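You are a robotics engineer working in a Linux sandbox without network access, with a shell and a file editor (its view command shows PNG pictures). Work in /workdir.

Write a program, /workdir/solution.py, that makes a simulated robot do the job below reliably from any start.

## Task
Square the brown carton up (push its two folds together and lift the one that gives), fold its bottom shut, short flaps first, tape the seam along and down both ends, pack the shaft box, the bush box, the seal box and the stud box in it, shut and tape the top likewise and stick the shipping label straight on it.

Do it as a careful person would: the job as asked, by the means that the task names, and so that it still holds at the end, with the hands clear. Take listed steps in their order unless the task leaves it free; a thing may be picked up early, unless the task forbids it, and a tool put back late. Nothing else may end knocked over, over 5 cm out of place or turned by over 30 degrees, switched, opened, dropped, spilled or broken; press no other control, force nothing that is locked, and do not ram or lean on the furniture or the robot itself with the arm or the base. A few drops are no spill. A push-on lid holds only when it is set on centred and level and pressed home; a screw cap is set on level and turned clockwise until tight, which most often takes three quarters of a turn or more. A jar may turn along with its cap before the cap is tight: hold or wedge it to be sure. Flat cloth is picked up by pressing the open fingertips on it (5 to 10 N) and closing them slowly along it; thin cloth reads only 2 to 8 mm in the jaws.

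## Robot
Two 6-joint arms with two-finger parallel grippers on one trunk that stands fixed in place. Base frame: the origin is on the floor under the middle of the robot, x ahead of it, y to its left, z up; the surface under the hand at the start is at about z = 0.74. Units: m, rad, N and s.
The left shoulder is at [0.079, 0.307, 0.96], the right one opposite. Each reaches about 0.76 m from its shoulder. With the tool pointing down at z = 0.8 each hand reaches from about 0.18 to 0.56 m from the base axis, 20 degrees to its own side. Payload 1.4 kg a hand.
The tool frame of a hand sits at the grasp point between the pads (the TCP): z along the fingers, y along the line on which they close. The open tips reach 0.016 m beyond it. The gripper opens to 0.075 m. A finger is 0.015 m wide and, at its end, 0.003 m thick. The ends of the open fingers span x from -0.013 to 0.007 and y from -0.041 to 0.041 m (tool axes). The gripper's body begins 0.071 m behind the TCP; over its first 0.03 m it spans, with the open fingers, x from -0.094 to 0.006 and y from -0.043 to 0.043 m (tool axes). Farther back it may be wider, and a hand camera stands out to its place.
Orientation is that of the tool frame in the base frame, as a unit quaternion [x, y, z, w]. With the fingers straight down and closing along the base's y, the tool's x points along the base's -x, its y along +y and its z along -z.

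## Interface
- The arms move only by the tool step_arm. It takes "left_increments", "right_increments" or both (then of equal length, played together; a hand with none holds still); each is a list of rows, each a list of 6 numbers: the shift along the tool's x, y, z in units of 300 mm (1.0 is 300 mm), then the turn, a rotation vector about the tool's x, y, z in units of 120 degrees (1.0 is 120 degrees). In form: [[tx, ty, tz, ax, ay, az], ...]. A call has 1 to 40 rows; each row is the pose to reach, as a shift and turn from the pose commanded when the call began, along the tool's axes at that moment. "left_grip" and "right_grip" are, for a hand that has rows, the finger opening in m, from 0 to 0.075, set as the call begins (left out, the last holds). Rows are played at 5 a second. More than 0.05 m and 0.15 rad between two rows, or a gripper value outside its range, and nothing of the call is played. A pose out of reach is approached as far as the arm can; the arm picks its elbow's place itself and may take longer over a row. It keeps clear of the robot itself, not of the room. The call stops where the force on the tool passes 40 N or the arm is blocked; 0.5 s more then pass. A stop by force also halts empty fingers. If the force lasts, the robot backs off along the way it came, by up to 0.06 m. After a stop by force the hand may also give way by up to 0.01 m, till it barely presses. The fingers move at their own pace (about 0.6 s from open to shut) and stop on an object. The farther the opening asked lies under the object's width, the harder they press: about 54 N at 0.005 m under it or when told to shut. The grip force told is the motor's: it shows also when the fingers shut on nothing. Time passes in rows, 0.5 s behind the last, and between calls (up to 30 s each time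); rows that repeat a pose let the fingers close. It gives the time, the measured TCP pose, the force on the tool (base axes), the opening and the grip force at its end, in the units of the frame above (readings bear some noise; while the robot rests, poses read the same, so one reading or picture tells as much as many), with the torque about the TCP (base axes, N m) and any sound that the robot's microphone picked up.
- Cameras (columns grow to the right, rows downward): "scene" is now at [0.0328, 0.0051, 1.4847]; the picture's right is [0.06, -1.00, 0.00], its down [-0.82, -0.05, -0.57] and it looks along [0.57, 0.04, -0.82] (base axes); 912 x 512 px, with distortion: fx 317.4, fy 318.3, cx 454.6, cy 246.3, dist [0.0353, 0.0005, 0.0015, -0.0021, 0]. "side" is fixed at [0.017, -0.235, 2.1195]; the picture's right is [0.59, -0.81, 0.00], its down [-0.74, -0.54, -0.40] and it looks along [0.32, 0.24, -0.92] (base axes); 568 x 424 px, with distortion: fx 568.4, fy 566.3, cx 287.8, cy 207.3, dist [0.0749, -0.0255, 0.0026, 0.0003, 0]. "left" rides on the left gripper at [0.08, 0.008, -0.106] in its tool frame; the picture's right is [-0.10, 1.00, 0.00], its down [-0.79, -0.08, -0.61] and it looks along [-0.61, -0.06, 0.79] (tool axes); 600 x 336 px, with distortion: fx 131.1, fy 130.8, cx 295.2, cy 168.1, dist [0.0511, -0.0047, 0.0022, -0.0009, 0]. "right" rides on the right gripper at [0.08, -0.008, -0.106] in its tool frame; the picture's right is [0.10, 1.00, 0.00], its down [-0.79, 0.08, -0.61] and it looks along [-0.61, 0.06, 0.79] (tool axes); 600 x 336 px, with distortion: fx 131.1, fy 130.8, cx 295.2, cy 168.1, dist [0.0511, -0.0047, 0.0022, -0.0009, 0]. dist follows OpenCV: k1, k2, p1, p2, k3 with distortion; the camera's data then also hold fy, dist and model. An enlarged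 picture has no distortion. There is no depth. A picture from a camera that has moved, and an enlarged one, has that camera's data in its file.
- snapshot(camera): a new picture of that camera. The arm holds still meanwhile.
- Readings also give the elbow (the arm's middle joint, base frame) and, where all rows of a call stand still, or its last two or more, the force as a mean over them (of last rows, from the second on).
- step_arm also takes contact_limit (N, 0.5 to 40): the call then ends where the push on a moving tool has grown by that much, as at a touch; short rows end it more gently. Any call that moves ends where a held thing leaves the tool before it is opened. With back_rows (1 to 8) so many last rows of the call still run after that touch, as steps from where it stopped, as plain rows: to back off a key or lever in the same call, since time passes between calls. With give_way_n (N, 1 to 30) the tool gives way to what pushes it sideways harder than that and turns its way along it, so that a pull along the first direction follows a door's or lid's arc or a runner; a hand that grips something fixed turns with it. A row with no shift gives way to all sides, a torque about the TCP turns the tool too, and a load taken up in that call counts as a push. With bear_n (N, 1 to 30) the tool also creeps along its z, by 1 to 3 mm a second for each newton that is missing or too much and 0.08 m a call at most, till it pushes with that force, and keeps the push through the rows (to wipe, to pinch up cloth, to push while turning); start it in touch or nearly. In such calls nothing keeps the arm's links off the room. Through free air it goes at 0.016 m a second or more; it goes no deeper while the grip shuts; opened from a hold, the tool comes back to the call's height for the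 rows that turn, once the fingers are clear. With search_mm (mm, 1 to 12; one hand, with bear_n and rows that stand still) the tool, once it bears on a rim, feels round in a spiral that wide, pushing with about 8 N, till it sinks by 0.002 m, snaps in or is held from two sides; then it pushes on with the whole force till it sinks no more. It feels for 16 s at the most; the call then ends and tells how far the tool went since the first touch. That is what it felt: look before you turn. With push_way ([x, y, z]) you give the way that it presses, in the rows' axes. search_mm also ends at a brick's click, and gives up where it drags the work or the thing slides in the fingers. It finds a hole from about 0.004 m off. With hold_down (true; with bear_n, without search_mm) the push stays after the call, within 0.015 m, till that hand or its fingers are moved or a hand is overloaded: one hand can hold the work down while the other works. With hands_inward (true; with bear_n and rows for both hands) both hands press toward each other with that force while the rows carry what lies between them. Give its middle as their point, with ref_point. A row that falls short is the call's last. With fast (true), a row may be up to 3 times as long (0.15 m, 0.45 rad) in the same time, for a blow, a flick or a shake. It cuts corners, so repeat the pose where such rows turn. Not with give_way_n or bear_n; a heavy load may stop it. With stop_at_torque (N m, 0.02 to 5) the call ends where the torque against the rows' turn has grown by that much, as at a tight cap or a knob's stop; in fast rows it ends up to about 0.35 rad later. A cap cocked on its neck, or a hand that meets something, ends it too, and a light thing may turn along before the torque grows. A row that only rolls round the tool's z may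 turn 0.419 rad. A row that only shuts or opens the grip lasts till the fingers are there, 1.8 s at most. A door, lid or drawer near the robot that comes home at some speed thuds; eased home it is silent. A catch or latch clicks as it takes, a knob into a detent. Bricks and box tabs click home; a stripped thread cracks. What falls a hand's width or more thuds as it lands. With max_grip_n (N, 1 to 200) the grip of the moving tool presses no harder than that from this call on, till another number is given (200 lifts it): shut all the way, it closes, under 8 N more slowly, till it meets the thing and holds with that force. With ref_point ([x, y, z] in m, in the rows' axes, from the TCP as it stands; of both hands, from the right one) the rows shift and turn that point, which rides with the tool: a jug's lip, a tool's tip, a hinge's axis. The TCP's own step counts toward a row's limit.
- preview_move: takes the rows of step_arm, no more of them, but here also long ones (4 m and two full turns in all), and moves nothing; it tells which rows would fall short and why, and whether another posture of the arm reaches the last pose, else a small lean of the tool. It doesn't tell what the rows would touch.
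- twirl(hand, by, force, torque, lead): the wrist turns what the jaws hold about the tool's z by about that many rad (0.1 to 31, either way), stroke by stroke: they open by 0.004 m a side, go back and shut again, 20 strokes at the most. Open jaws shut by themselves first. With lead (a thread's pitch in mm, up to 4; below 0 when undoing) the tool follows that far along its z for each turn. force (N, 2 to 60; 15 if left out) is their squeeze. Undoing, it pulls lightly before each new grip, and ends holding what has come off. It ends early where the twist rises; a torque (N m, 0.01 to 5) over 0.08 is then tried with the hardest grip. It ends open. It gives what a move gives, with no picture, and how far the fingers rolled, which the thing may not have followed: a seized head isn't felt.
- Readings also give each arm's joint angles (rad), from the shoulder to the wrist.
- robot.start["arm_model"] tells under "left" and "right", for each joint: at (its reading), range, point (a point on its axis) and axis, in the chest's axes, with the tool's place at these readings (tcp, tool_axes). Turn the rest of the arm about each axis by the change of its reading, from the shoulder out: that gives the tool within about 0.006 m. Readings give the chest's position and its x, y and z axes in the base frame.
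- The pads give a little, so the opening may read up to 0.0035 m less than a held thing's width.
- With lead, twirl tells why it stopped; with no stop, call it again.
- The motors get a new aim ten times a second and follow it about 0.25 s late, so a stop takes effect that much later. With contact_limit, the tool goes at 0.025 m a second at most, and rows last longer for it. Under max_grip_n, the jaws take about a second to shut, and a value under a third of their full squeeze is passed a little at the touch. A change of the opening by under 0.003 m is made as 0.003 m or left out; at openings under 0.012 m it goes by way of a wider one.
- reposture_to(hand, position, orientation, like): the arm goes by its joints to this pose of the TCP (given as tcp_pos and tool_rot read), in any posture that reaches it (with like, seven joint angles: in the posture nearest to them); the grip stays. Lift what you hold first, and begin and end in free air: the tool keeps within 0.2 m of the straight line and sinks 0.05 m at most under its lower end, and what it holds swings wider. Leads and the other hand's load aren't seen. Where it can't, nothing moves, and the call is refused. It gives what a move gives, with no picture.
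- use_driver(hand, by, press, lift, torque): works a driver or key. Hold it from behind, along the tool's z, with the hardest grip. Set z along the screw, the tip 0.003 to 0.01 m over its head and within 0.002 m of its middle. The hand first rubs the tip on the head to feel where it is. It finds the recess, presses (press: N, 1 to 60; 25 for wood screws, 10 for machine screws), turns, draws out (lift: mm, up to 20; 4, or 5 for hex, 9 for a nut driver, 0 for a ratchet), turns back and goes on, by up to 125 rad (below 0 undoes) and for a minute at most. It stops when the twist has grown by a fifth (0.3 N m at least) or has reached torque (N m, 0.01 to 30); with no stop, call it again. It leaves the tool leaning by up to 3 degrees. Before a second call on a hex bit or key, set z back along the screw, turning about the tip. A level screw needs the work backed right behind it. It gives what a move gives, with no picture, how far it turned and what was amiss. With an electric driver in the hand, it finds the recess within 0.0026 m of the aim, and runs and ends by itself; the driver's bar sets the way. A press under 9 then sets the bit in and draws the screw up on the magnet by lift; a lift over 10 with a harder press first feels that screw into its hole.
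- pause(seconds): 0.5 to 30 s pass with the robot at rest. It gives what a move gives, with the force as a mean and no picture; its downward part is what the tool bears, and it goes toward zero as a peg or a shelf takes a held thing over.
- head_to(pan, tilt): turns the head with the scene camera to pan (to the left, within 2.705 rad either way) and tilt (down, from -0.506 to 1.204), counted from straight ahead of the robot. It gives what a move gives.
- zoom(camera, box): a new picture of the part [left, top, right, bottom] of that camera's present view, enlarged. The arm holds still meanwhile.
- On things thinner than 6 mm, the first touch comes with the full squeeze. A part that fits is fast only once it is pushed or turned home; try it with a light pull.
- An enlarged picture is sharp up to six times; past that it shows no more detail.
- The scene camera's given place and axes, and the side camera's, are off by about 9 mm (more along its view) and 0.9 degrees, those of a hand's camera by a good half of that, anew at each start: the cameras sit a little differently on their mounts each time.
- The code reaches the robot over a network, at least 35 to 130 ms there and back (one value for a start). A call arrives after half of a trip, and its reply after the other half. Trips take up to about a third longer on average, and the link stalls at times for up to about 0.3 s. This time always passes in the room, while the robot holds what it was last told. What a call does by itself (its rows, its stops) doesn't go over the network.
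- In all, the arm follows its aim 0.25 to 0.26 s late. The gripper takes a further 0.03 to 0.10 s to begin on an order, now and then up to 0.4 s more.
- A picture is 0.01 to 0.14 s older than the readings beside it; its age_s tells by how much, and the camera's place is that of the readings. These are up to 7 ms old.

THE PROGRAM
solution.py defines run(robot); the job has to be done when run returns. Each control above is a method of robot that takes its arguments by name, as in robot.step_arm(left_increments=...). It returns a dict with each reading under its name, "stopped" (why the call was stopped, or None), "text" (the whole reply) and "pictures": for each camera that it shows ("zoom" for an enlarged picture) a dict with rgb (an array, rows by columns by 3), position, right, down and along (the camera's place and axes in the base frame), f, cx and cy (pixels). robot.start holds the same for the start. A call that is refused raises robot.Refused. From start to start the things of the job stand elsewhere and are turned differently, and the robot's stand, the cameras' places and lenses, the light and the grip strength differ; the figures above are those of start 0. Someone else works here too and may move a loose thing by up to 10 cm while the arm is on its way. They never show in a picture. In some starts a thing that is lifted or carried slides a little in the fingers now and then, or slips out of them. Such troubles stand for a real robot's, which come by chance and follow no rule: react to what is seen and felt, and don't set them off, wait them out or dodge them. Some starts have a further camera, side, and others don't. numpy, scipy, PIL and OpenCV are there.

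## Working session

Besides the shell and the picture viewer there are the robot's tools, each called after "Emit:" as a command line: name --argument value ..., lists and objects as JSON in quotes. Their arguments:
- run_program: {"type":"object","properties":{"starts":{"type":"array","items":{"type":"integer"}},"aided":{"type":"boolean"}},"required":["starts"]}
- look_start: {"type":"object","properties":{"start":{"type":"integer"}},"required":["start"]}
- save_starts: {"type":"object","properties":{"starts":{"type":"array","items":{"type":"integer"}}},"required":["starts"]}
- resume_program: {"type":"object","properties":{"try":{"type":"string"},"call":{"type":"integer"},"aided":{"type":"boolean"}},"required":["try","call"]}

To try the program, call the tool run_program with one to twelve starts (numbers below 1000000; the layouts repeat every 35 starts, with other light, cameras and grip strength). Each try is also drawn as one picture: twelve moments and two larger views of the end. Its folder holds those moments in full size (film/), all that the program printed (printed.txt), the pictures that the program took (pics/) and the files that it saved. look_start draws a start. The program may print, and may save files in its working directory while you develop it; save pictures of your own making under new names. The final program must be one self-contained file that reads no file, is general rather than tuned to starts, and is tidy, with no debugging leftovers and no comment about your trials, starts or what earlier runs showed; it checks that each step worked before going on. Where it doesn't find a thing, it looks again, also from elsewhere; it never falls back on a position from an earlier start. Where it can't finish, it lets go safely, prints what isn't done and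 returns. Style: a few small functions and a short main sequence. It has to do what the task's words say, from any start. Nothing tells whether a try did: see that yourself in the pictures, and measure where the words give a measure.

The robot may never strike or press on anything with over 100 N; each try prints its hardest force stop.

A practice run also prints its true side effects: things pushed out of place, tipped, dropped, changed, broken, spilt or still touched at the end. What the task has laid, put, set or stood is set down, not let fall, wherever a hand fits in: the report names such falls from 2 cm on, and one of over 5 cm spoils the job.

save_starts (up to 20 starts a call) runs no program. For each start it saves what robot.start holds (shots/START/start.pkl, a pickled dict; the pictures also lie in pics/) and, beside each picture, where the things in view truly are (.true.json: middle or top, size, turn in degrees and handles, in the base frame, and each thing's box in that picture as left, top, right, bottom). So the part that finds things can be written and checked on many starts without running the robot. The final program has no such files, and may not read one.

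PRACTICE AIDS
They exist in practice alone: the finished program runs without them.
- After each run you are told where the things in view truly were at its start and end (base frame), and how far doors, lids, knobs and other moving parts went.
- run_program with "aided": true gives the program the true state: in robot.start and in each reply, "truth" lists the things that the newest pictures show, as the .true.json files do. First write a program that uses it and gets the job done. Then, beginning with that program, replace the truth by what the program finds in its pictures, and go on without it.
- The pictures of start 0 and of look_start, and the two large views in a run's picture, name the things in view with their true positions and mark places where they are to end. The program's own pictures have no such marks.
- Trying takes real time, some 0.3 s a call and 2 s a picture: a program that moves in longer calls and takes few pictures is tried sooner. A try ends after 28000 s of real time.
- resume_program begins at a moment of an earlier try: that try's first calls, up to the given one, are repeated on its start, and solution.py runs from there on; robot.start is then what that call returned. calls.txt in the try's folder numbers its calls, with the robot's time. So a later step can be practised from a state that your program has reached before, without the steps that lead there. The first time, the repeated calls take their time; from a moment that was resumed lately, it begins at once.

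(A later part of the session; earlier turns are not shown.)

```bash
cd /workdir; cat src/e_job.py
```

```text
# ---------------------------------------------------------------- picking and placing

def pick(rig, hand, name, grasp, width, force):
    """Takes a thing by this grasp (a pose in its frame) and lifts it a little; False if the jaws missed it."""
    place, gun = rig.places[name], name == 'gun'
    T, above = place @ grasp, (0.07 if gun else 0.055) * Z
    behind = moved(T, -0.022 * gun * place[:3, 0])
    rig.travel(hand, moved(behind, above), min(0.075, width + 0.03))
    if has_moved(rig, hand, name):
        return False
    rig.track({hand: [moved(behind, above - 0.015 * Z), behind] + [T] * gun}, cap=3)
    rig.grip(hand, 0, force)
    rig.shift(**{hand: above - 0.017 * Z})
    if abs(rig.opening(hand) - width) > 0.007:
        rig.move({hand: T})
        rig.grip(hand, 0.075)
        rig.shift(**{hand: above})
        return False
    rig.holds[hand], rig.grasps[hand], rig.load[hand] = name, grasp, balls_of(name, np.linalg.inv(grasp))
    del rig.blocks[name]
    return True


def persist(rig, action):
    """Does something with a thing in the hand, and begins anew if the thing slips out."""
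    for _ in range(4):
        try:
            return action()
        except Slipped as slip:
            print(slip)
            rig.withdraw()
            find(rig, slip.name)
    raise Trouble('a thing kept slipping from the fingers')


def release(rig, hand, place, spread=0.03):
    name = rig.holds.pop(hand)
    rig.grip(hand, min(0.075, rig.opening(hand) + spread))
    rig.load[hand] = NOTHING
    note(rig, name, place)


def set_down(rig, hand, place):
    T, up = place @ rig.grasps[hand], 0.075 if rig.holds[hand] == 'gun' else 0.065
    rig.travel(hand, moved(T, 0.04 * Z), step=0.03)
    rig.track({hand: moved(T, 0.015 * Z)}, tries=2)
    rig.move({hand: [moved(rig.told[hand], -0.015 * Z), moved(T, -0.002 * Z)]}, 0.008)
    release(rig, hand, place)
    rig.shift(**{hand: up * Z})


def on_table(rig, points):
    """How far the outermost of these points lies inside the table's edges."""
    return -clearance(np.c_[points[:, :2], np.full((len(points), 2), [-1, 0])][:, None], [rig.table]).max()


def spots(xs, ys, yaws, z=TABLE):
    return [flat(x, y, yaw, z) for x in xs for y in ys for yaw in yaws]


def slide(rig, paths, down, cap):
    """Sets the fingertips down on a thing, and takes it along their paths from where they come to stand."""
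    for hand, path in paths.items():
        rig.travel(hand, moved(path[0], 0.03 * Z), 0)
    rig.track({hand: moved(path[0], 0.012 * Z) for hand, path in paths.items()}, cap=3, tries=2)
    rig.slacken(*paths)
    rig.move({hand: [path[0], pushing(hand, path[0], -down * Z)] for hand, path in paths.items()}, 0.01)
    offsets = {hand: (tip_of(rig.at(hand)) - tip_of(path[0])) * [1, 1, 0] for hand, path in paths.items()}
    count = min(map(len, paths.values()))
    for k in (*range(1, count), count - 1):
        ways = {hand: unit_rows(tip_of(path[k]) - tip_of(path[k - 1])) for hand, path in paths.items()}
        rig.track({hand: rig.level(hand, moved(path[k], offsets[hand] + 0.005 * ways[hand])) for hand, path in paths.items()},
                  cap, step=0.012, push={hand: 2 * way - down * Z for hand, way in ways.items()})
    rig.shift(**dict.fromkeys(paths, 0.05 * Z))


def drag(rig, start, goal, points, down):
    """Slides the carton with a fingertip of each hand on its top, at the first of that hand's points that serves."""
    longest = max(np.linalg.norm(put(goal, point) - put(start, point)) for hand in HANDS for point in points[hand])
    places = [between(start, goal, s) for s in np.linspace(0, 1, 2 * int(longest / 0.05) + 3)]
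    paths, some = {}, slice(None, None, len(places) // 2)
    for hand in HANDS:
        def room(path):
            between_arms = min((apart([left], [right]) for left, right in zip(paths.get('left', [])[some], path[some])), default=1)
            return min(0.012, between_arms - 0.005, rig.rate(hand, [moved(T, up * Z) for T in path[some] for up in (0.01, 0.035)], ('carton',)))

        paths[hand] = best([[tip(put(C, point), aim(-azimuth * SIGN[hand], lean)) for C in places]
                            for point in points[hand] for lean in (20, 10, 30) for azimuth in (45, 20, 70, 0)], room, -0.007)
    slide(rig, paths, down, 4.5)


# ---------------------------------------------------------------- the gun

TAPING_GRASP = pose(HANDLE, aim(180))


def plain_grasp(lean):
    return pose(HANDLE, aim(0, lean))


def gun_room(rig, place, grasps):
    """Room to spare for the gun at this place, and for the hand at these grasps."""
    balls = balls_of('gun', moved(place, 0.012 * Z))
    room = clearance(balls[None], rig.obstacles(('gun', 'table')))[0]
    return min(room, on_table(rig, balls[6:]), *(rig.rate('right', moved(place @ G, up * Z), ('gun',), 0.05) + 0.3 * (up - 0.01) for G in grasps for up in (0.01, 0.05)))


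def take_gun(rig, grasp):
    for _ in range(4):
        if 'right' in rig.holds:
            return
        find(rig, 'gun')
        if not pick(rig, 'right', 'gun', grasp, 0.022, 200):
            rig.retire('right')
    if 'right' not in rig.holds:
        raise Trouble('the tape gun could not be taken')


def move_gun(rig, grasp, place):
    def carry():
        take_gun(rig, grasp)
        set_down(rig, 'right', place)

    persist(rig, carry)


def turning_place(rig, C, height, lean):
    """The room at the place on the carton where the gun can lie so that the hand can take it either way round, and that place."""
    def room(T):
        poses = [moved(T @ G, up * Z) for G in (plain_grasp(lean), TAPING_GRASP) for up in (0.02, 0.055)]
        spare = 0.1 * margin('right', poses)
        return spare - 0.05 if spare < 0 else min(clearance(balls_of('gun', T)[None], rig.obstacles(('gun', 'carton', 'table')))[0], rig.rate('right', poses, ('gun', 'carton'), 0.05))

    xs, ys = (np.arange(-0.06, 0.07, 0.03), np.arange(-0.24, 0.04, 0.03)) if height < 0.05 else ((-0.03, 0), (-0.06, -0.03, 0, 0.03))
    places = [pose(put(C, [x, y, height]), turn(Z, yaw)) @ pose([-0.03, 0, 0]) for x in xs for y in ys for yaw in range(-100, -20, 10)]
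    return highest(places, room)


def park_gun(rig):
    """Lays the gun, held for taping, as far to the right as there is room."""
    places = spots(np.arange(0.25, 0.6, 0.03), np.arange(-0.63, -0.1, 0.03), range(75, 300, 15))
    places = sorted((T for T in places if margin('right', T @ TAPING_GRASP) > 0.12), key=lambda T: balls_of('gun', T)[:, 1].max())
    place = next((T for T in places if gun_room(rig, T, [TAPING_GRASP]) > 0.012), None)
    if place is None:
        raise Trouble('there is no room for the tape gun')
    move_gun(rig, TAPING_GRASP, place)


def home_lean(rig, ignore=()):
    return best((15, 25, 8, 0), lambda lean: min(0.015, rig.rate('right', [moved(rig.places['gun home'] @ plain_grasp(lean), up * Z) for up in (0, 0.065)], ('gun', 'table') + ignore)))


def ready_gun(rig):
    """Turns the gun round, since the wrist can tape with it only when it holds it back to front."""
    lean = home_lean(rig)
    move_gun(rig, plain_grasp(lean), turning_place(rig, rig.places['carton'], 0.012, lean)[1])
    park_gun(rig)


FINISHING = [C for yaw in (25, 0, 90) for C in spots((0.44, 0.48, 0.41), (0.05, 0.09, 0.13), [yaw])]


def return_gun(rig):
    """Lays the gun where it was found; if need be, it is first turned round again on the finished carton."""
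    def room(C):
        beside = clearance(balls_of('gun', home)[None], [block(C, *SHAPES['top shut'][0])])[0]
        return min(0.018, standing_room(rig, C, 0.1), beside - 0.025, turning_place(rig, C, top, lean)[0])

    home, top, lean = rig.places['gun home'], CREASE['top'] + 0.003, home_lean(rig, ('carton',))
    if rig.places['gun'][2, 3] < TABLE + 0.05 and not near(rig.places['gun'], home, 0.1, 45):
        C = slide_shut(rig, 'top shut', best(FINISHING, room), lambda C, tries: room(C) > 0.01 - 0.003 * tries)
        rig.retire('left')
        move_gun(rig, TAPING_GRASP, turning_place(rig, C, top, lean)[1])
    for _ in range(3):
        move_gun(rig, plain_grasp(lean), home)
        rig.retire()
        if near(find(rig, 'gun'), home, 0.03, 20):
            return
    raise Trouble('the tape gun does not lie where it was found')


# ---------------------------------------------------------------- squaring and turning

def at_fold(C, hand, point, lean=45):
    return C @ tip(point, turn(X, -lean * SIGN[hand]) @ aim(0))


def fold_at(angle):
    """The right fold of the carton as it is opened."""
    return np.array([0, -0.12, 0.004]) + 0.168 * turn(X, -angle) @ -Y


def clamp(C, hand, centre, pitch, out=0.0):
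    """Fingertips against an end wall."""
    R = turn(Y, pitch) @ axes(turn(X, -78 * SIGN[hand]) @ -Z, Z)
    return C @ tip(centre + (0.12 + out) * SIGN[hand] * Y - 0.005 * R[:, 0], R)


# For each quarter turn: the tilts (0 is bottom up), how far the bottom reaches, the grip point and the jaws' opening.
# The carton may pivot on the fingertips, so it is gripped toward the side that is to come up. Number 0 only carries it.
TURNS = {0: ((0, 0), DEPTH + FLAP, np.array([0, 0, 0.02]), 0.05),
         1: ((-90, 0), DEPTH + FLAP, np.array([-0.026, 0, 0.008]), 0.013),
         2: ((0, -90), DEPTH + 0.004, np.array([0.042, 0, 0]), 0.013),
         3: ((-90, -180), DEPTH + 0.004, np.array([0.031, 0, 0.008]), 0.013)}


def quarter_turn(number, start, goal):
    """Frames, grip points and angles by which the carton is turned."""
    tilts, bottom, grip, _ = TURNS[number]

    def height(tilt):
        up = np.cos(np.radians(tilt))
        return max(-up * bottom, up * (DEPTH + FLAP)) + 0.089 * abs(np.sin(np.radians(tilt)))

    shares = np.r_[0, np.linspace(0, 1, 10), 1]
    lifts = np.r_[0, 0.015, np.full(9, 0.027 if number else 0.015), 0]
    turned = shares * (tilts[1] - tilts[0])
    return [(between(start, goal, s), (height(tilts[0] + a) + lift) * Z + turn(Y, a) @ grip, a + 90 * (number != 1))
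            for s, a, lift in zip(shares, turned, lifts)]


def turn_plan(rig, number, start, goal, ignore=()):
    """The room that a quarter turn leaves, and each hand's best roll for it."""
    stages, rolls, spare = quarter_turn(number, start, goal), {}, 1

    def rate(hand, roll):
        poses = [clamp(C, hand, p, a + roll) for C, p, a in stages[4:9:2]]
        poses += [clamp(C, hand, p, a + roll, out) for C, p, a in (stages[0], stages[-1]) for out in (0, 0.02)]
        return rig.rate(hand, poses, ('carton',) + ignore, TURNS[number][3])

    for hand in HANDS[::-1]:
        room, rolls[hand] = max((rate(hand, roll), roll) for roll in (-90, -75, -60, -45))
        spare = min(spare, room)
        if ignore and spare < -0.01:
            break
    return spare, rolls


def stations():
    """Places where the carton faces the robot, so that both hands reach it alike."""
    return [flat(x, y, np.degrees(np.arctan2(y, x - 0.06)) + skew)
            for x in (0.39, 0.42, 0.45, 0.48) for y in np.arange(0, 0.21, 0.03) for skew in (-6, -3, 0, 3)]


def outline(C, low, high):
    return put(C, [[x, y, 0] for x in (low[0], high[0]) for y in (low[1], high[1])])


def standing_room(rig, C, half):
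    """Room round the carton that reaches so far across, and how safely it stands on the table."""
    rim = np.vstack([rod([x, -0.125, 0.03], [x, 0.125, 0.03], 0, 4) for x in (-half, half)])
    return min(clearance(np.c_[put(C, rim[:, :3]), rim[:, 3]][None], rig.obstacles(('carton', 'table', *BOXES)))[0],
               on_table(rig, outline(C, [-0.04, -0.12], [0.04, 0.12])) - 0.015)


def rate_station(rig, C):
    room = min(standing_room(rig, C, 0.137), 0.01 + 0.1 * pinch_hold('bottom', 1, [(C, 0)])[0])
    return room if room < -0.02 else min(room, short_flap_room(rig, C, 'bottom') + 0.004, *(turn_plan(rig, n, C, C, tuple(BOXES))[0] for n in (1, 2, 3)))


def rate_bench(rig, C):
    """How well the open carton stands for packing and for folding its short top flaps."""
    return min(standing_room(rig, C, 0.1), 0.1 * margin('left', inside(C, 'stud box', *PACKING['stud box'][:2], 0.02, 0)),
               0.1 * pinch_hold('top', -1, [(C, 0), (C, TRAP)])[0], short_flap_room(rig, C, 'top'))


def rate_squaring(rig, C, station):
    boxes = tuple(BOXES)
    poses = {'left': [at_fold(C, 'left', [0, 0.14, 0.02]), at_fold(C, 'left', [0, 0.12, 0.03], 62)],
             'right': [nudge(C, 0.01, 0, 0.03), cradle(C, 10, 0.06), cradle(C, 90), cradle(C, 135)]}
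    rim = np.vstack([rod([x, -0.29, 0.02], [x, 0.12, 0.02], 0, 9) for x in (-0.137, 0, 0.137)])
    room = clearance(np.c_[put(C, rim[:, :3]), rim[:, 3]][None], rig.obstacles(boxes + ('carton', 'table')))[0]
    spare = min(room, on_table(rig, outline(C, [-0.05, -0.29], [0.05, 0.14])) - 0.01,
                *(rig.rate(hand, poses[hand], boxes + ('carton', 'table')) for hand in HANDS))
    return spare - 0.02 if spare < -0.02 else min(spare, turn_plan(rig, 1, C, station, boxes)[0])


def flat_room(C):
    return block(C, [-0.145, -0.3, 0], [0.145, 0.135, 0.2])


def best_place(options, score, least):
    """The best of these places on the table, made better yet by small steps."""
    rough = best(options, score, least)
    return flat(*climb(lambda values: score(flat(*values)), np.r_[rough[:2, 3], yaw_of(rough)], (0.01, 0.015, 3), 2)[1])


def choose_places(rig):
    """Where the carton is turned, where it is packed, where it is squared and where it is taped."""
    def squaring_score(C):
        return (min(rate_squaring(rig, C, station), 0.012) - 0.01 * gap(C, rig.places['carton'])[0]
                - 0.002 * sum(stands_clear(name, rig.places[name], ([flat_room(C)], None)) < 0 for name in awkward))

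    station = best_place(stations(), lambda C: min(rate_station(rig, C), 0.01) - 0.02 * gap(C, flat(0.44, 0, 0))[0], -0.02)
    bench = best([station] + spots((0.39, 0.42, 0.45), (0, 0.04, 0.08), (0, 8)), lambda C: min(rate_bench(rig, C), 0.01) - 0.01 * gap(C, station)[0], 0)
    awkward = [name for name in BOXES if not box_grasps(rig, name, rig.places[name])]
    squaring = best_place(spots(np.arange(0.38, 0.49, 0.02), np.arange(0, 0.22, 0.03), range(-1, 24, 6)), squaring_score, -0.02)
    rig.places.update(station=station, bench=bench, squaring=squaring, **{end + ' taping': taping_place(rig, end, bench) for end in CREASE})


LEFT_FOLD, RUN_UP, JAWS = 0.121 * Y, 0.016 * Y, 0.028


def squeeze(C, right, fold, force, left_lean=38, lift=1):
    """Commands under which the right hand, at this pose, pushes its fold toward the left fingertip."""
    way = C[:3, :3] @ unit(LEFT_FOLD - fold) * force
    return {'left': pushing('left', at_fold(C, 'left', LEFT_FOLD, left_lean), -way * [0.85, 0.85, 0] - (2 + 0.25 * force) * Z),
            'right': pushing('right', right, way + lift * Z)}


def span(rig):
    return np.linalg.norm(tip_of(rig.at('left')) - tip_of(rig.at('right')))


def nudge(C, jaws, angle, out=0.0):
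    """The right hand with its upper fingertip in the middle of the fold; at angle 0 the lower one is on the table."""
< truncated lines 319-1020 >
...x(rig, name, space):
    """Moves a box out of the space and within reach, or else a neighbour that hinders this; False if nothing can be moved."""
    if carry_box(rig, name, space) or pull_box(rig, name, space):
        return True
    for side in (0.1, 0.19):
        zone = [block(flat(*rig.places[name][:2, 3], 0), [-0.19, -0.1, 0], [0.1, side, 0.1])]
        neighbours = [other for other in BOXES if other != name and other in rig.blocks and stands_clear(other, rig.places[other], (zone, None)) < 0]
        if any(way(rig, other, (space[0] + zone, space[1])) for way in (carry_box, pull_box) for other in neighbours):
            return True
    return False


def clear_boxes(rig, zone, space):
    """Moves the boxes that stand in the zone to outside the space, but for those that cannot be moved yet."""
    for _ in range(10):
        names = [name for name in BOXES if stands_clear(name, find(rig, name), zone) < -0.004]
        names.sort(key=lambda name: (not box_grasps(rig, name, rig.places[name]), -BOXES[name][2]))
        if not any(persist(rig, lambda: shift_box(rig, name, space)) for name in names):
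            return log('left in the way', [(name, stands_clear(name, rig.places[name], zone)) for name in names])
    raise Trouble('the boxes could not be moved out of the way')


def place_flat(rig):
    """Slides the flat carton to where it can be squared, and moves the boxes out of the way."""
    goal = rig.places['squaring'] @ pose(-RUN_UP)
    least = min(0.004, rate_squaring(rig, rig.places['squaring'], rig.places['station']) - 0.001)
    for tries in range(5):
        C, space = find_tube(rig)[0], work_space(rig)
        if gap(C, goal)[0] < 0.025 + 0.005 * tries and rate_squaring(rig, C @ pose(RUN_UP), rig.places['station']) > least - 0.003 * tries ** 2:
            clear_boxes(rig, space, space)
            return find_tube(rig)[0]
        clear_boxes(rig, (space[0][:3], None), space)
        drag(rig, C, goal, {'left': [[0, 0.04, 0.01]], 'right': [[0, -0.2, 0.01], [0, -0.15, 0.01]]}, 6)
        rig.retire('right')
    raise Trouble('the flat carton could not be slid into place')


# For each box: its place across and along the carton, the hand's lean, where along the box it grips and how it is turned.
PACKING = {'shaft box': (0.036, -0.064, 32, -0.004, -90), 'bush box': (-0.036, -0.074, 32, -0.012, -90),
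           'seal box': (0.033, 0.03, -8, 0.012, -81), 'stud box': (-0.036, 0.024, -5, 0.02, -90)}


def take_box(rig, name):
    for _ in range(6):
        grasps = packing_grasps(rig, name, find(rig, name))
        if grasps and pick(rig, 'left', name, grasps[0], BOXES[name][1], 15):
            return
        if not grasps and not shift_box(rig, name, ([block(rig.places['carton'], [-0.11, -0.3, 0], [0.11, 0.16, 0.2])], None)):
            break
    raise Trouble(f'the {name} could not be taken')


def inside(C, name, x, y, z, side, pitch=0):
    """The left hand that holds a box at this place in the carton, tilted across and along it."""
    lean, along, yaw = PACKING[name][2:]
    return C @ pose([x, y, z], turn(Y, -side) @ turn(X, -pitch) @ turn(Z, yaw)) @ box_grasp(name, 0, lean, along)


def lower_box(rig, C, name):
    """Lowers the box into the carton, tilted as far as the arm's reach asks for, and leaves it there.

    If the hand comes down on the far wall or on the box beside it, it goes down once more, a little nearer to the robot."""
    across, along, lean = PACKING[name][:3]
    above, below, pitch = (along + 0.01, along, 0) if lean > 0 else (along, along + 0.01, 20)
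    over = 0.087 - box_grasp(name, 0, 0)[2, 3]

    def tilted(x, y, z, pitch=0):
        return best([inside(C, name, x, y, z, side, pitch) for side in (0, 8, 15, 22)], lambda T: min(0.2, margin('left', T)), -0.1)

    way = [tilted(x * across, above, z, share * pitch) for x, z, share in ((0, 0.215, 1), (0, 0.14, 0.75), (0.35, over + 0.024, 0.6))]
    rig.travel('left', way[0], step=0.03)
    try:
        rig.track({'left': way}, cap=5)
        for x in (across, across - 0.007):
            rig.track({'left': [tilted(x, above, z, 0.6 * pitch) for z in (over, 0.036)]}, cap=5, tries=2)
            low = tilted(x, below, 0.016, 0.1 * pitch)
            rig.track({'left': low}, cap=4)
            rig.move({'left': moved(rig.told['left'], -0.011 * Z)}, 0.006)
            log('lowered', name, x, rig.at('left')[2, 3] - low[2, 3] + 0.009)
            if rig.at('left')[2, 3] < low[2, 3] + 0.009:
                break
        release(rig, 'left', C @ flat(across, along, -90, 0.007), 0.012)
    except Slipped as slip:
        print(slip)
    height = rig.at('left')[2, 3]
    rig.insist({'left': [T for T in (tilted(across, along, 0.05, 0.6 * pitch), way[2], way[1]) if T[2, 3] > height] + way[:1]}, 0.025)


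def pack(rig, name):
    """Puts a box into the carton; if it is then not seen in there, it is looked for on the table."""
    rig.retire('right')
    for _ in range(3):
        find_carton(rig, 'top open')
        C = on_bench(rig)
        persist(rig, lambda: (take_box(rig, name), lower_box(rig, C, name)))
        rig.blocks.pop(name, None)
        if is_packed(rig, C, name):
            return
    raise Trouble(f'the {name} is not in the carton')


# ---------------------------------------------------------------- the label

def label_grasp(pitch, skew, roll, along=-0.044, up=0.0, opening=0.0):
    """The jaws, one above the other, with the lower fingertip at this place in the label's frame."""
    return tip([along, 0, up] + opening / 2 * turn(Y, pitch) @ Z, turn(Y, pitch) @ turn(Z, skew) @ aim(0, 90, roll=roll))


def label_gap(pitch):
    """How far the lower fingertip goes below the label's free end, and the opening that keeps the upper one above it."""
    below = 0.015 * np.tan(np.radians(pitch)) + 0.014
    return below, min(0.075, (below + 0.014) / np.cos(np.radians(pitch)))


def before_label(pitch, skew, roll, along, up=0.0):
    below, opening = label_gap(pitch)
    return label_grasp(pitch, skew, roll, along, up - below, opening)


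def label_ways(rig):
    """The pitches, skews and rolls at which the right hand can take the label, the flattest first."""
    def reaches(way):
        poses = [F @ before_label(*way, *at) for at in ((-0.078, 0), (-0.04, 0), (-0.06, 0.07))]
        return rig.rate('right', poses, ('feeder', 'carton'), label_gap(way[0])[1]) > 0.005 and rig.allows('right', F @ before_label(*way, -0.08))

    F = rig.places['label']
    ways = (next(filter(reaches, ((pitch, skew, roll) for pitch in range(10, 61, 5))), None) for skew in range(-45, 46, 15) for roll in (90, -90))
    return sorted(filter(None, ways), key=awkwardness)


def awkwardness(way):
    return max(way[0], 20) + 0.2 * abs(way[1])


def sticking_aim(rig, C, P, T, least):
    """How the left hand can press on the label at its place P while the right one holds it with the pose T; None if it cannot."""
    holding = [T, moved(T, -0.05 * P[:3, 0])]
    above = clearance(arm_balls('right', joints('right', T), hand_balls(0)), [block(C, *SHAPES['top shut'][0])])[0] > -0.002
    if above and rig.rate('right', holding + [moved(T, 0.07 * Z)], ('carton',), 0.01) > least:
        for R in (aim(azimuth, lean) for azimuth in (-40, -70, -10) for lean in (25, 45)):
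            presses = [tip(put(P, [x, 0, 0.02]), R) for x in (0.045, 0.01, -0.045)]
            if rig.rate('left', presses, ('carton',)) > least and apart(presses[:2], holding) > 0.01 + least:
                return R
    return None


def label_plan(rig, C, ways, least):
    """The first of the ways that serves for this place of the carton, the label's place, the pitch for laying it and the left hand's aim."""
    for way in ways if standing_room(rig, C, 0.1) > least else ():
        for slope in (30, 40):
            for P in (C @ flat(side * 0.045, 0, yaw, CREASE['top'] + 0.0035) for side in (-1, 1) for yaw in (90, -90)):
                R = sticking_aim(rig, C, P, P @ label_grasp(slope, *way[1:], up=0.008), least)
                if R is not None:
                    return way, P, slope, R
    return None


def place_for_label(rig):
    """Slides the finished carton to where the label can be put on, and gives the plan for that."""
    def cost(C, least):
        plan = label_plan(rig, C, ways, least)
        return awkwardness(plan[0]) if plan else 200

    ways = label_ways(rig)
    for least in (0.012, 0.009, 0.005, 0):
        ease, goal = highest(FINISHING, lambda C: -cost(C, least))
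        if ease > -200:
            break
    C = slide_shut(rig, 'top shut', goal, lambda C, tries: cost(C, least - 0.004 - 0.003 * tries) < min(199, 8 + 6 * tries - ease))
    return next(filter(None, (label_plan(rig, C, ways, spare) for spare in (0.008, 0.005, 0.002, -0.004, -0.017))))


def take_label(rig, *way):
    """Feels for the feeder's wall with the lower fingertip, shuts the jaws on the label clear of the feeder's lip and peels it off."""
    F, (below, opening) = find_label(rig), label_gap(way[0])
    rig.travel('right', F @ before_label(*way, -0.078, below + 0.025), opening)
    rig.track({'right': [F @ before_label(*way, *at) for at in ((-0.078, below), (-0.078, 0), (-0.078, 0), (-0.052, 0))]}, cap=3, step=0.008)
    rig.move({'right': moved(rig.told['right'], 0.032 * F[:3, 0])}, 0.005)
    wall = put(np.linalg.inv(F), put(rig.at('right') @ np.linalg.inv(before_label(*way, 0)), 0 * X))[0]
    log('wall', wall)
    for share in (1, 0.65, 0.3):
        rig.track({'right': F @ label_grasp(*way, wall - 0.0175, -below * share, opening * share)}, cap=3, tries=2, step=0.006, grip={'right': opening * share})
    rig.move({'right': moved(rig.told['right'], (F @ (label_grasp(*way, up=0.002) - label_grasp(*way, up=-0.3 * below, opening=0.3 * opening)))[:3, 3])},
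             0.004, grip={'right': 0}, wait=5, max_grip_n=30)
    for _ in range(2):
        if rig.opening('right') > 0.003:
            log('LIP', rig.opening('right'))
            rig.move({'right': moved(rig.told['right'], -0.005 * F[:3, 0])}, 0.004, grip={'right': 0.018}, wait=1)
            rig.grip('right', 0, 30)
    rig.insist({'right': moved(rig.told['right'], 0.1 * Z)}, 0.012)


def hold_label(rig, P, way):
    """Lays the label on its place P, drawing back so that it cannot buckle, until the camera sees it lie straight; gives where it lies."""
    stages, aimed = ((0.01, 0.1), (-0.015, 0.065), (-0.032, 0.035), (-0.044, 0.014)), P
    rig.load['right'] = np.array([[0, 0, 0.04, 0.035]])
    rig.travel('right', P @ label_grasp(*way, *stages[0]), step=0.025)
    rig.load['right'] = NOTHING
    for tries in range(4):
        rig.track({'right': [aimed @ label_grasp(*way, *at) for at in stages]}, cap=3, step=0.012)
        lies = find_laid_label(rig, P)
        if lies is not None:
            if near(lies, P, 0.008 + 0.005 * tries, 2.5 + tries):
                return lies
            aimed = P @ between(np.eye(4), np.linalg.inv(lies) @ P, 0.8) @ np.linalg.inv(P) @ aimed
        rig.move({'right': [moved(rig.told['right'], (along + 0.044) * P[:3, 0] + (up - 0.014) * Z) for along, up in stages[::-1]]}, 0.015)
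    raise Trouble('the label could not be laid straight')


def press_label(rig, P, R, places):
    """Presses the label on with the left fingertip, spot by spot; the fingertip stays on the last."""
    rows = []
    for x in places:
        T = tip(put(P, [x, 0, 0]), R)
        rows += [moved(T, 0.015 * Z), T, pushing('left', T, -6 * Z), pushing('left', T, -6.1 * Z), T, moved(T, 0.015 * Z)]
    rig.move({'left': rows[:-2]}, 0.012)


def stick_label(rig):
    """The right hand lays the label on the carton and lets go once the left one has pressed its far half on."""
    rig.retire()
    (pitch, skew, roll), P, slope, R = place_for_label(rig)
    log('label plan', pitch, skew, roll, P[:3, 3], yaw_of(P), slope)
    rig.retire()
    if label_waits(rig):
        take_label(rig, pitch, skew, roll)
    lies = hold_label(rig, P, (slope, skew, roll))
    rig.travel('left', tip(put(P, [0.045, 0, 0.03]), R), 0)
    press_label(rig, lies, R, (0.045, 0.025, 0.008))
    rig.grip('right', 0.012)
    rig.move({'right': moved(rig.told['right'], 0.004 * Z - 0.04 * P[:3, 0])}, 0.008)
    rig.shift(left=0.05 * Z, right=0.05 * Z - 0.01 * P[:3, 0])
    rig.places.update(label=P, pressing=pose(R=R))


def check_label(rig):
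    """Where the label lies, which must be straight on the carton."""
    rig.retire()
    lies = find_laid_label(rig, rig.places['label'])
    if lies is None or not near(lies, rig.places['label'], 0.03, 8):
        raise Trouble('the label does not sit straight on the carton')
    return lies


def smooth_label(rig):
    lies, R = check_label(rig), rig.places['pressing'][:3, :3]
    rig.travel('left', tip(put(lies, [0.006, 0, 0.03]), R), 0)
    press_label(rig, lies, R, (0.006, -0.012, -0.03, -0.047))
    rig.shift(left=0.05 * Z)
    check_label(rig)


STEPS = (
    ('looking over the table', survey),
    ('readying the tape gun', ready_gun),
    ('clearing the table', lambda rig: (choose_places(rig), place_flat(rig))),
    ('squaring the carton', square_up),
    ('turning it bottom up', turn_bottom_up),
    ('folding the short bottom flaps', lambda rig: fold_short_flaps(rig, 'bottom')),
    ('folding the long bottom flaps', lambda rig: fold_long_flaps(rig, 'bottom')),
    ('taping the bottom', lambda rig: tape(rig, 'bottom')),
    ('standing it upright', stand_upright),
    *((f'packing the {name}', lambda rig, name=name: pack(rig, name)) for name in BOXES),
    ('folding the short top flaps', lambda rig: fold_short_flaps(rig, 'top')),
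    ('folding the long top flaps', lambda rig: fold_long_flaps(rig, 'top')),
    ('taping the top', lambda rig: tape(rig, 'top')),
    ('putting the tape gun back', return_gun),
    ('sticking the label on', stick_label),
    ('pressing the label down', smooth_label),
)


def let_go(rig):
    """Sets down what a hand still holds where it was taken from, and takes the hands aside."""
    try:
        for hand, name in list(rig.holds.items()):
            set_down(rig, hand, rig.places[name])
        rig.withdraw()
    except (Trouble, rig.robot.Refused) as trouble:
        print(f'The hands could not be taken clear: {trouble}.')


def attempt(rig, step):
    """Does a step; after trouble the hands are taken aside and it is begun anew, twice at the most."""
    for _ in range(2):
        try:
            return step(rig)
        except Trouble as trouble:
            print(f'Once more: {trouble}.')
            log('RETRY', rig.n, trouble, shot(rig, f'retry{rig.n}'))
            let_go(rig)
    return step(rig)


def run(robot):
    rig = Rig(robot)
    for number, (_, step) in enumerate(STEPS):
        try:
            attempt(rig, step)
        except (Trouble, robot.Refused) as trouble:
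            print(f'Gave up: {trouble}. Not done: ' + ', '.join(name for name, _ in STEPS[number:]) + '.')
            return let_go(rig)
    print('The carton is packed, taped and labelled.')
```

```bash
cd /workdir; sed -n 316,680p src/e_job.py
```

```text
def nudge(C, jaws, angle, out=0.0):
    """The right hand with its upper fingertip in the middle of the fold; at angle 0 the lower one is on the table."""
    reach = (jaws / 2 + 0.003) * np.sqrt(0.5)
    return at_fold(C, 'right', fold_at(angle) + [0, -0.002 - reach - out, reach - 0.006])


def meet_folds(rig, C, jaws):
    """Stands the left fingertip on the table as a stop and pushes the carton up to it; C is where it then lies."""
    poses = {'left': at_fold(C, 'left', LEFT_FOLD, 38), 'right': nudge(C, jaws, 0, 0.03)}
    for hand, T in poses.items():
        rig.travel(hand, moved(T, 0.035 * Z), jaws * (hand == 'right'))
    rig.track({hand: moved(T, 0.012 * Z) for hand, T in poses.items()}, cap=3)
    rig.move({hand: [T, pushing(hand, T, -(7 if hand == 'left' else 3) * Z)] for hand, T in poses.items()}, 0.008)
    hover = (rig.at('right')[2, 3] - poses['right'][2, 3] + 0.002) * Z
    rig.track({'right': [moved(nudge(C, jaws, 0, out), hover) for out in (0.03, 0.015)]}, cap=2, step=0.008)
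    log('hover', hover[2], rig.at('right')[2, 3] - poses['right'][2, 3] - hover[2], tip_of(rig.at('left'))[2])
    return rig.move(squeeze(C, moved(nudge(C, jaws, 0), hover), fold_at(0), 10, lift=0), 0.006)


def press_folds(rig, C, jaws, stages):
    steps = [squeeze(C, nudge(C, jaws, angle), fold_at(angle), force) for angle, force in stages]
    rig.move({hand: [step[hand] for step in steps] for hand in HANDS}, 0.008)


def crack_open(rig, C, jaws):
    """Pushes the folds together and lifts the right one, which gives; False if the carton stayed flat."""
    if not meet_folds(rig, C, jaws):
        return False
    before = span(rig)
    for stages in (((2, 24), (2, 24), (5, 24), (5, 24), (9, 22)), ((16, 16), (22, 12), (27, 10))):
        press_folds(rig, C, jaws, stages)
        log('crack', true_shear(rig), round(1000 * (span(rig) - before), 1))
        if span(rig) < before - 0.025:
            return False
    for stages in (((33, 8.5), (40, 7.5)), ((50, 7), (60, 6.5))):
        if span(rig) > before - 0.005:
            press_folds(rig, C, jaws, ((20, 4), (5, 2)))
            return False
        press_folds(rig, C, jaws, stages)
        log('crack', true_shear(rig), round(1000 * (span(rig) - before), 1))
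    return True


def cradle(C, angle, out=0.0):
    """The right jaws, open by JAWS, astride the right fold."""
    below = max(angle, 45)
    lower = JAWS * np.sqrt(0.5) / np.sin(np.radians(below)) * turn(X, -below) @ Y
    return at_fold(C, 'right', fold_at(angle) + lower + JAWS / 2 * turn(X, -45) @ Z - out * Y)


def lift_fold(rig, C, angles):
    """Lifts the fold in the right jaws through these angles; False if the carton does not follow."""
    steps = [squeeze(C, cradle(C, a), fold_at(a), np.interp(a, [10, 22, 30, 45, 60, 90], [18, 14, 11.5, 8.5, 6.5, 4.5]),
                     np.interp(a, [10, 30, 75, 105], [38, 45, 45, 62])) for a in angles]
    rig.insist({hand: [step[hand] for step in steps] for hand in HANDS}, 0.009, {'right': JAWS})
    log('lift', angles[-1], true_shear(rig), rig.at('right')[:3, 3] - cradle(C, angles[-1])[:3, 3], tip_of(rig.at('left')) - put(C, LEFT_FOLD), round(span(rig), 3))
    if span(rig) < np.linalg.norm(LEFT_FOLD - fold_at(angles[-1])) + 0.03:
        return True
    rig.insist({'right': [cradle(C, a) for a in np.linspace(angles[-1], 10, 6)]}, 0.012)
    rig.grip('right', 0.07)
    rig.insist({'right': cradle(C, 10, 0.07)}, 0.012)
    return False


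def take_fold(rig, C, shear):
    """Stands the left fingertip down as a stop and lifts the fold of a carton that is ajar already."""
    stop, angle = at_fold(C, 'left', LEFT_FOLD, 38), max(13, shear)
    rig.travel('left', moved(stop, 0.035 * Z), 0)
    rig.move({'left': [stop, pushing('left', stop, -7 * Z)]}, 0.008)
    rig.travel('right', cradle(C, angle, 0.07), 0.07)
    rig.move({'right': [cradle(C, angle, 0.05), cradle(C, angle, RUN_UP[1])]}, 0.012)
    rig.grip('right', JAWS)
    return all(lift_fold(rig, C, (a,)) for a in (14, 22, 30, 45, 60) if a > shear)


def square_up(rig):
    """Opens the carton and bends it past square, so that it springs back to square."""
    for jaws in (0.007, 0.01, 0.004, 0.007, 0.01, None):
        C, shear = find_tube(rig)
        if abs(shear - 90) < 12:
            return C @ pose(-WIDTH * np.cos(np.radians(shear)) * Y)
        if jaws is None or shear > 90:
            raise Trouble('the carton could not be squared')
        C = (place_flat(rig) if shear < 15 else C) @ pose(RUN_UP)
        opened = crack_open(rig, C, jaws) if shear < 5.5 else take_fold(rig, C, shear)
        if opened and all(lift_fold(rig, C, angles) for angles in ((75,), (90, 105), (120,), (130,))):
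            rig.call('pause', seconds=30)
            rig.insist({'right': [cradle(C, a) for a in (120, 105, 90)] + [backed(cradle(C, 85), 0.04)]}, 0.012)
            rig.insist({'left': at_fold(C, 'left', LEFT_FOLD + [0, 0.03, 0.004], 62)}, 0.012)
            rig.shift(left=C[:3, :3] @ [0, 0.03, 0.06])
        else:
            rig.shift(left=C[:3, :3] @ [0, 0.02, 0.05], right=C[:3, :3] @ [0, -0.05, 0.03])


def can_turn(rig, number, C, least=-0.035):
    return near(C, rig.places['station'], 0.025, 9) or turn_plan(rig, number, C, rig.places['station'])[0] > least


def turn_over(rig, number, start, shape):
    """Turns the carton by a quarter between both hands and sets it down at the station, where it should have this shape."""
    rolls = turn_plan(rig, number, start, rig.places['station'])[1]
    log('turn', number, turn_plan(rig, number, start, rig.places['station'])[0], rolls)
    plan, gives = quarter_turn(number, start, rig.places['station']), dict.fromkeys(HANDS, 0.0)

    def poses(stages, out=0.0, force=0.0):
        return {hand: [pushing(hand, clamp(C, hand, p, a + rolls[hand], gives[hand] + out), -force * SIGN[hand] * C[:3, 1]) for C, p, a in stages]
                for hand in HANDS}

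    for hand, (T,) in poses(plan[:1], 0.02).items():
        rig.travel(hand, T, TURNS[number][3])
    rig.move(poses(plan[:1]), 0.012)
    rig.move(poses(plan[:1], force=6), 0.011)
    gives = {hand: np.clip(SIGN[hand] * start[:3, 1] @ (tip_of(rig.at(hand)) - tip_of(T)), -0.025, 0.025) for hand, (T,) in poses(plan[:1]).items()}
    log(' gives', gives)
    for stages in (plan[:2], plan[2:7], plan[7:-1], plan[-1:]):
        rig.insist(poses(stages, force=6.3), 0.011)
        log(' turning', turn_report(rig, stages[-1]))
    rig.move(poses(plan[-1:], 0.008), 0.006)
    rig.move(poses(plan[-1:], 0.04))
    note(rig, 'carton', rig.places['station'], shape)


def turn_bottom_up(rig):
    C = square_up(rig)
    if not can_turn(rig, 1, C):
        raise Trouble('the carton lies where it cannot be turned')
    turn_over(rig, 1, C, 'bottom open')
    if not stands_up(rig):
        raise Trouble('the carton did not turn')


# ---------------------------------------------------------------- the flaps

TRAP = 47   # bent so far, a long flap stays over the short ones


def on_flap(C, end, way, angle, R, out, aside, up=0.068):
    """The hand, turned by R, with its fingertip on the outside of the flap that folds this way."""
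    crease = CREASE[end] * Z - way * [WIDTH, LENGTH, 0] - 0.0035 * abs(way[1]) * Z
    return C @ tip(crease + aside + turn(np.cross(Z, way), angle) @ (up * Z - out * way), R)


def short_flap(C, end, hand, skew, angle, out=0.002):
    R = aim(-90 * SIGN[hand] + skew, np.interp(angle, [0, 30, 70, 130], [60, 45, 45, 15]))
    return on_flap(C, end, -SIGN[hand] * Y, angle, R, out, 0.025 * (end == 'top' and hand == 'right') * X)


def short_flap_skew(rig, C, end, hand):
    """The room that a hand has at its short flap, and how far it is best turned for it."""
    return max((min(0.012, rig.rate(hand, [short_flap(C, end, hand, skew, *at) for at in ((0, 0.04), (30, 0.06), (70,), (97,), (125,), (155,))], ('carton', *BOXES)))
                - 1e-5 * abs(skew), skew) for skew in (0, -12, 12, -24, 24))


def short_flap_room(rig, C, end):
    return min(short_flap_skew(rig, C, end, hand)[0] for hand in HANDS)


def long_flap(C, end, hand, angle, out=0.003, azimuth=-125, up=0.068):
    """The left fingertip on the outside of the far long flap, or the right one on that of the near one."""
    aims = ((azimuth, 50, 0), (-90, 25, -22)) if hand == 'left' else ((0, 65, 0), (0, 35, 0))
    R = aim(*(np.interp(angle, [0, 90], pair) for pair in zip(*aims)))
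    return on_flap(C, end, -SIGN[hand] * X, angle, R, out, 0, up)


def pinch(C, end, hold, angle, out=0.0):
    """The left jaws round a long flap's edge; the hold tells which flap (1 is the far one), where along it and the hand's lean."""
    side, along, lean = hold
    return C @ pose([side * WIDTH, along, CREASE[end]], turn(Y, -side * angle)) @ pose((0.072 + 0.004 * (lean > 70) + out) * Z, aim(-90, lean))


def pinch_hold(end, side, stages):
    """The margin that the joints can keep through stages of the carton's place and the flap's angle, and the hold to take.

    A hand that leans much may meet the flap's edge with its body, so that is the last choice."""
    holds = [(side, *way) for way in ((0.06, 50), (0.02, 50), (0.06, 62), (0.02, 56), (0.02, 62), (0.03, 68), (0.02, 75))]
    margins = {hold: min(0.15, margin('left', [pinch(C, end, hold, angle, out) for C, angle in stages for out in (0, 0.04)])) for hold in holds}
    return max(margins.values()), max(holds, key=lambda hold: min(margins[hold], 0.15 if hold[2] < 65 else 0.05))


def take_flap(rig, C, end, hold, angle):
    rig.travel('left', pinch(C, end, hold, angle, 0.04), 0.07)
    rig.track({'left': [pinch(C, end, hold, angle, out) for out in (0.025, 0)]}, cap=3)
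    if rig.grip('left', 0) > 0.012:
        log('REGRIP', hold, rig.opening('left'))
        rig.grip('left', 0.06)
        rig.track({'left': pinch(C, end, hold, angle, 0.007)}, cap=3, tries=2)
        rig.grip('left', 0)


def leave_flap(rig, C, end, hold, angle):
    rig.grip('left', 0.05)
    rig.shift(left=pinch(C, end, hold, angle, 0.02)[:3, 3] - pinch(C, end, hold, angle)[:3, 3])
    rig.track({'left': pinch(C, end, hold, angle, 0.052)}, cap=3, tries=2)


def bend(rig, on, spans, cap=12, force=0, brace=None):
    """Bends flaps through their spans of angles; the fingertips wait for the card, so as not to slide down it.

    brace gives the hand that keeps the carton in place meanwhile, its pose and how hard it bears down."""
    angle, last, stalls = min(a for a, _ in spans.values()), max(b for _, b in spans.values()), 0
    for _ in range(8 + int(last - angle) // 8):
        goals, ways, push = {}, {}, {}
        for hand, span in spans.items():
            a = np.clip(angle, *span)
            goals[hand], ways[hand] = on(hand, a), unit(tip_of(on(hand, a + 1)) - tip_of(on(hand, a - 1)))
            push[hand] = force * min(1, (a - span[0]) / 28) * ways[hand]
        if brace:
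            hand, T, down = brace
            goals[hand], ways[hand] = rig.level(hand, T) if down else T, sum(ways.values()) * [-1, -1, 0]
            push[hand] = sum(push.values()) * [-1, -1, 0] - down * Z
        rig.track(goals, cap, push=push)
        lag = sum((tip_of(T) - tip_of(rig.at(hand))) @ ways[hand] for hand, T in goals.items()) / len(spans) / 0.0012
        log(' bend', round(angle), round(lag))
        stalls = (stalls + 1) * (lag > 19)
        if angle == last and lag < 6 or stalls > 3:
            return
        angle = min(last, angle + np.clip(20 - lag, 0, 14))


def bend_short_flaps(rig, end):
    """Bends both flaps far in and holds them, since card springs back; over the boxes the near long flap traps the right one."""
    C, angles = on_station(rig) if end == 'bottom' else on_bench(rig), rig.flaps
    deepest = {'left': 155, 'right': 155} if end == 'bottom' else {'left': 146, 'right': 97}
    skews = {hand: short_flap_skew(rig, C, end, hand)[1] for hand in HANDS}
    first = {hand: np.clip(angles[hand] - 10, -5, 70) for hand in HANDS}

    def on(hand, *at):
        return short_flap(C, end, hand, skews[hand], *at)

    def leave(*hands):
        rig.insist({hand: [on(hand, a) for a in np.linspace(deepest[hand], 45, 8)] + [on(hand, 30, 0.06)] for hand in hands}, 0.025)

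    for hand in HANDS:
        rig.travel(hand, on(hand, first[hand], 0.04), 0)
    rig.track({hand: on(hand, first[hand], 0.015) for hand in HANDS}, cap=3)
    note(rig, 'carton', C, end + ' folded')
    ahead = max(HANDS, key=first.get)
    if abs(first['left'] - first['right']) > 25:
        first[ahead] = 97
        bend(rig, on, {ahead: (angles[ahead], 97)})
    bend(rig, on, {hand: (first[hand], deepest[hand]) for hand in HANDS})
    rig.call('pause', seconds=30)
    if end == 'bottom':
        leave(*HANDS)
    else:
        leave('left')
        trap_short_flap(rig, max(0, angles['near']), lambda: leave('right'))
    rig.retire()


def trap_short_flap(rig, upright, make_room):
    """Bends the near long flap over the short one that the right hand holds down, and keeps it there till that hand has made room."""
    C = find_held_carton(rig, 'top folded')
    hold = pinch_hold('top', -1, [(C, upright), (C, TRAP)])[1]
    take_flap(rig, C, 'top', hold, upright)
    rig.track({'left': [pinch(C, 'top', hold, a) for a in (*np.linspace(upright, TRAP, 5)[1:], TRAP)]}, cap=4, step=0.01)
    rig.call('pause', seconds=10)
    make_room()
    rig.track({'left': [pinch(C, 'top', hold, a) for a in (38, 28)]}, cap=4, step=0.01)
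    leave_flap(rig, C, 'top', hold, 28)


def fold_short_flaps(rig, end):
    for tries in range(4):
        find_carton(rig)
        if rig.flaps['left'] > 76 and rig.flaps['right'] > 89 - 4 * max(tries, 1):
            return
        if tries < 3:
            bend_short_flaps(rig, end)
    raise Trouble('the short flaps would not stay in')


def swing_to(rig, end, goal):
    """Slides and turns the open carton, which has just been seen, by one of its long flaps."""
    C = rig.places['carton']
    for _ in range(3):
        if near(C, goal, 0.015, 4.5):
            break
        places, angles = [between(C, goal, s) for s in np.linspace(0, 1, 6)], {1: rig.flaps['far'], -1: rig.flaps['near']}
        holds = [pinch_hold(end, side, [(T, angle) for T in (*places[::2], goal)]) for side, angle in angles.items()]
        hold = max(holds, key=lambda pair: min(pair[0], 0.03) - 0.001 * angles[pair[1][0]] + 0.02 * pair[1][0])[1]
        rig.retire('right')
        take_flap(rig, C, end, hold, angles[hold[0]])
        rig.track({'left': [pinch(T, end, hold, angles[hold[0]]) for T in places[1:] + [goal]]}, cap=6, step=0.012)
        leave_flap(rig, goal, end, hold, angles[hold[0]])
        note(rig, 'carton', goal, rig.shape)
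        C = find_carton(rig)
    return C


def on_bench(rig):
    """Where the upright carton, which has just been seen, stands after it has been moved to the bench if need be."""
    return rig.places['carton'] if rate_bench(rig, rig.places['carton']) > 0.003 else swing_to(rig, 'top', rig.places['bench'])


def on_station(rig):
    """Where the carton, just seen bottom up, stands after it has been squared at the station if need be.

    It shears at a touch while its flaps are up, so it is carried between both hands, which squares it too."""
    station = rig.places['station']
    for _ in range(3):
        C = rig.places['carton']
        if abs(rig.skew) < 4.5 and (near(C, station, 0.015, 4) or short_flap_room(rig, C, 'bottom') > 0):
            break
        if min(rig.flaps[hand] for hand in HANDS) > 60:
            return swing_to(rig, 'bottom', station)
        if can_turn(rig, 0, C):
            turn_over(rig, 0, C, rig.shape)
            find_carton(rig)
        else:
            swing_to(rig, 'bottom', station)
    return rig.places['carton']


def long_flap_azimuth(rig, C, end, ignore=()):
    """The room that the hands have at the long flaps, and from where the left one best comes."""
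    right = [long_flap(C, end, 'right', *at) for at in ((0, 0.035), (35, 0.05), (60,), (88,))]
    brace = [long_flap(C, end, 'right', a, 0, up=0.04) for a in (0, 28)]

    def room(azimuth):
        left = [long_flap(C, end, 'left', *at, azimuth=azimuth) for at in ((0, 0.035), (35, 0.05), (45,), (88,))]
        return min(0.012, rig.rate('left', left, ('carton', *ignore)), apart(left, brace) - 0.005, apart(left[-1:], right)) - 1e-5 * azimuth

    spare, azimuth = highest((-155, -145, -135, -125, -115), room)
    return min(spare, rig.rate('right', right, ('carton', *ignore))), azimuth


def bend_long_flaps(rig, C, end, angles):
    """Bends one long flap down after the other, and the other hand keeps the carton from sliding away."""
    def on(hand, angle, out=0.003, up=0.068):
        return long_flap(C, end, hand, angle, out, azimuth, up)

    azimuth = long_flap_azimuth(rig, C, end)[1]
    for hand in HANDS[::-1]:
        rig.travel(hand, on(hand, angles[hand], 0.035), 0.04 * (hand == 'right'))
    rig.track({'right': on('right', angles['right'], 0.015, 0.04)}, cap=3)
    brace = 'right', on('right', angles['right'], 0, 0.04), 0
    for hand in HANDS:
        rig.slacken(hand)
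        rig.track({hand: on(hand, angles[hand], 0.015)}, cap=3)
        bend(rig, on, {hand: (angles[hand] - 5, 88)}, 7, 4.5, brace)
        brace = hand, on(hand, 88), 11
        rig.slacken(hand)
        rig.move({hand: pushing(hand, on(hand, 88), -11 * Z)}, 0.012)
    rig.call('pause', seconds=4)
    rig.move({hand: [on(hand, a) for a in (75, 62, 50)] + [on(hand, 35, 0.05)] for hand in HANDS}, 0.02)


def fold_long_flaps(rig, end):
    """Turns the carton to where it is taped, and bends its long flaps until they stay half shut.

    If neither of them has given, a short flap has risen between them and is bent in again."""
    for tries in range(4):
        C = find_carton(rig)
        if tries in (1, 2) and max(rig.flaps['far'], rig.flaps['near']) < 30:
            bend_short_flaps(rig, end)
            C = find_carton(rig)
        if rig.flaps['far'] < 25 or not near(C, rig.places[end + ' taping'], 0.045, 15):
            C = swing_to(rig, end, rig.places[end + ' taping'])
        if min(rig.flaps['far'], rig.flaps['near']) > 40:
            return note(rig, 'carton', C, end + ' ajar')
        if tries < 3:
            bend_long_flaps(rig, C, end, {'left': rig.flaps['far'], 'right': rig.flaps['near']})
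            rig.retire()
```

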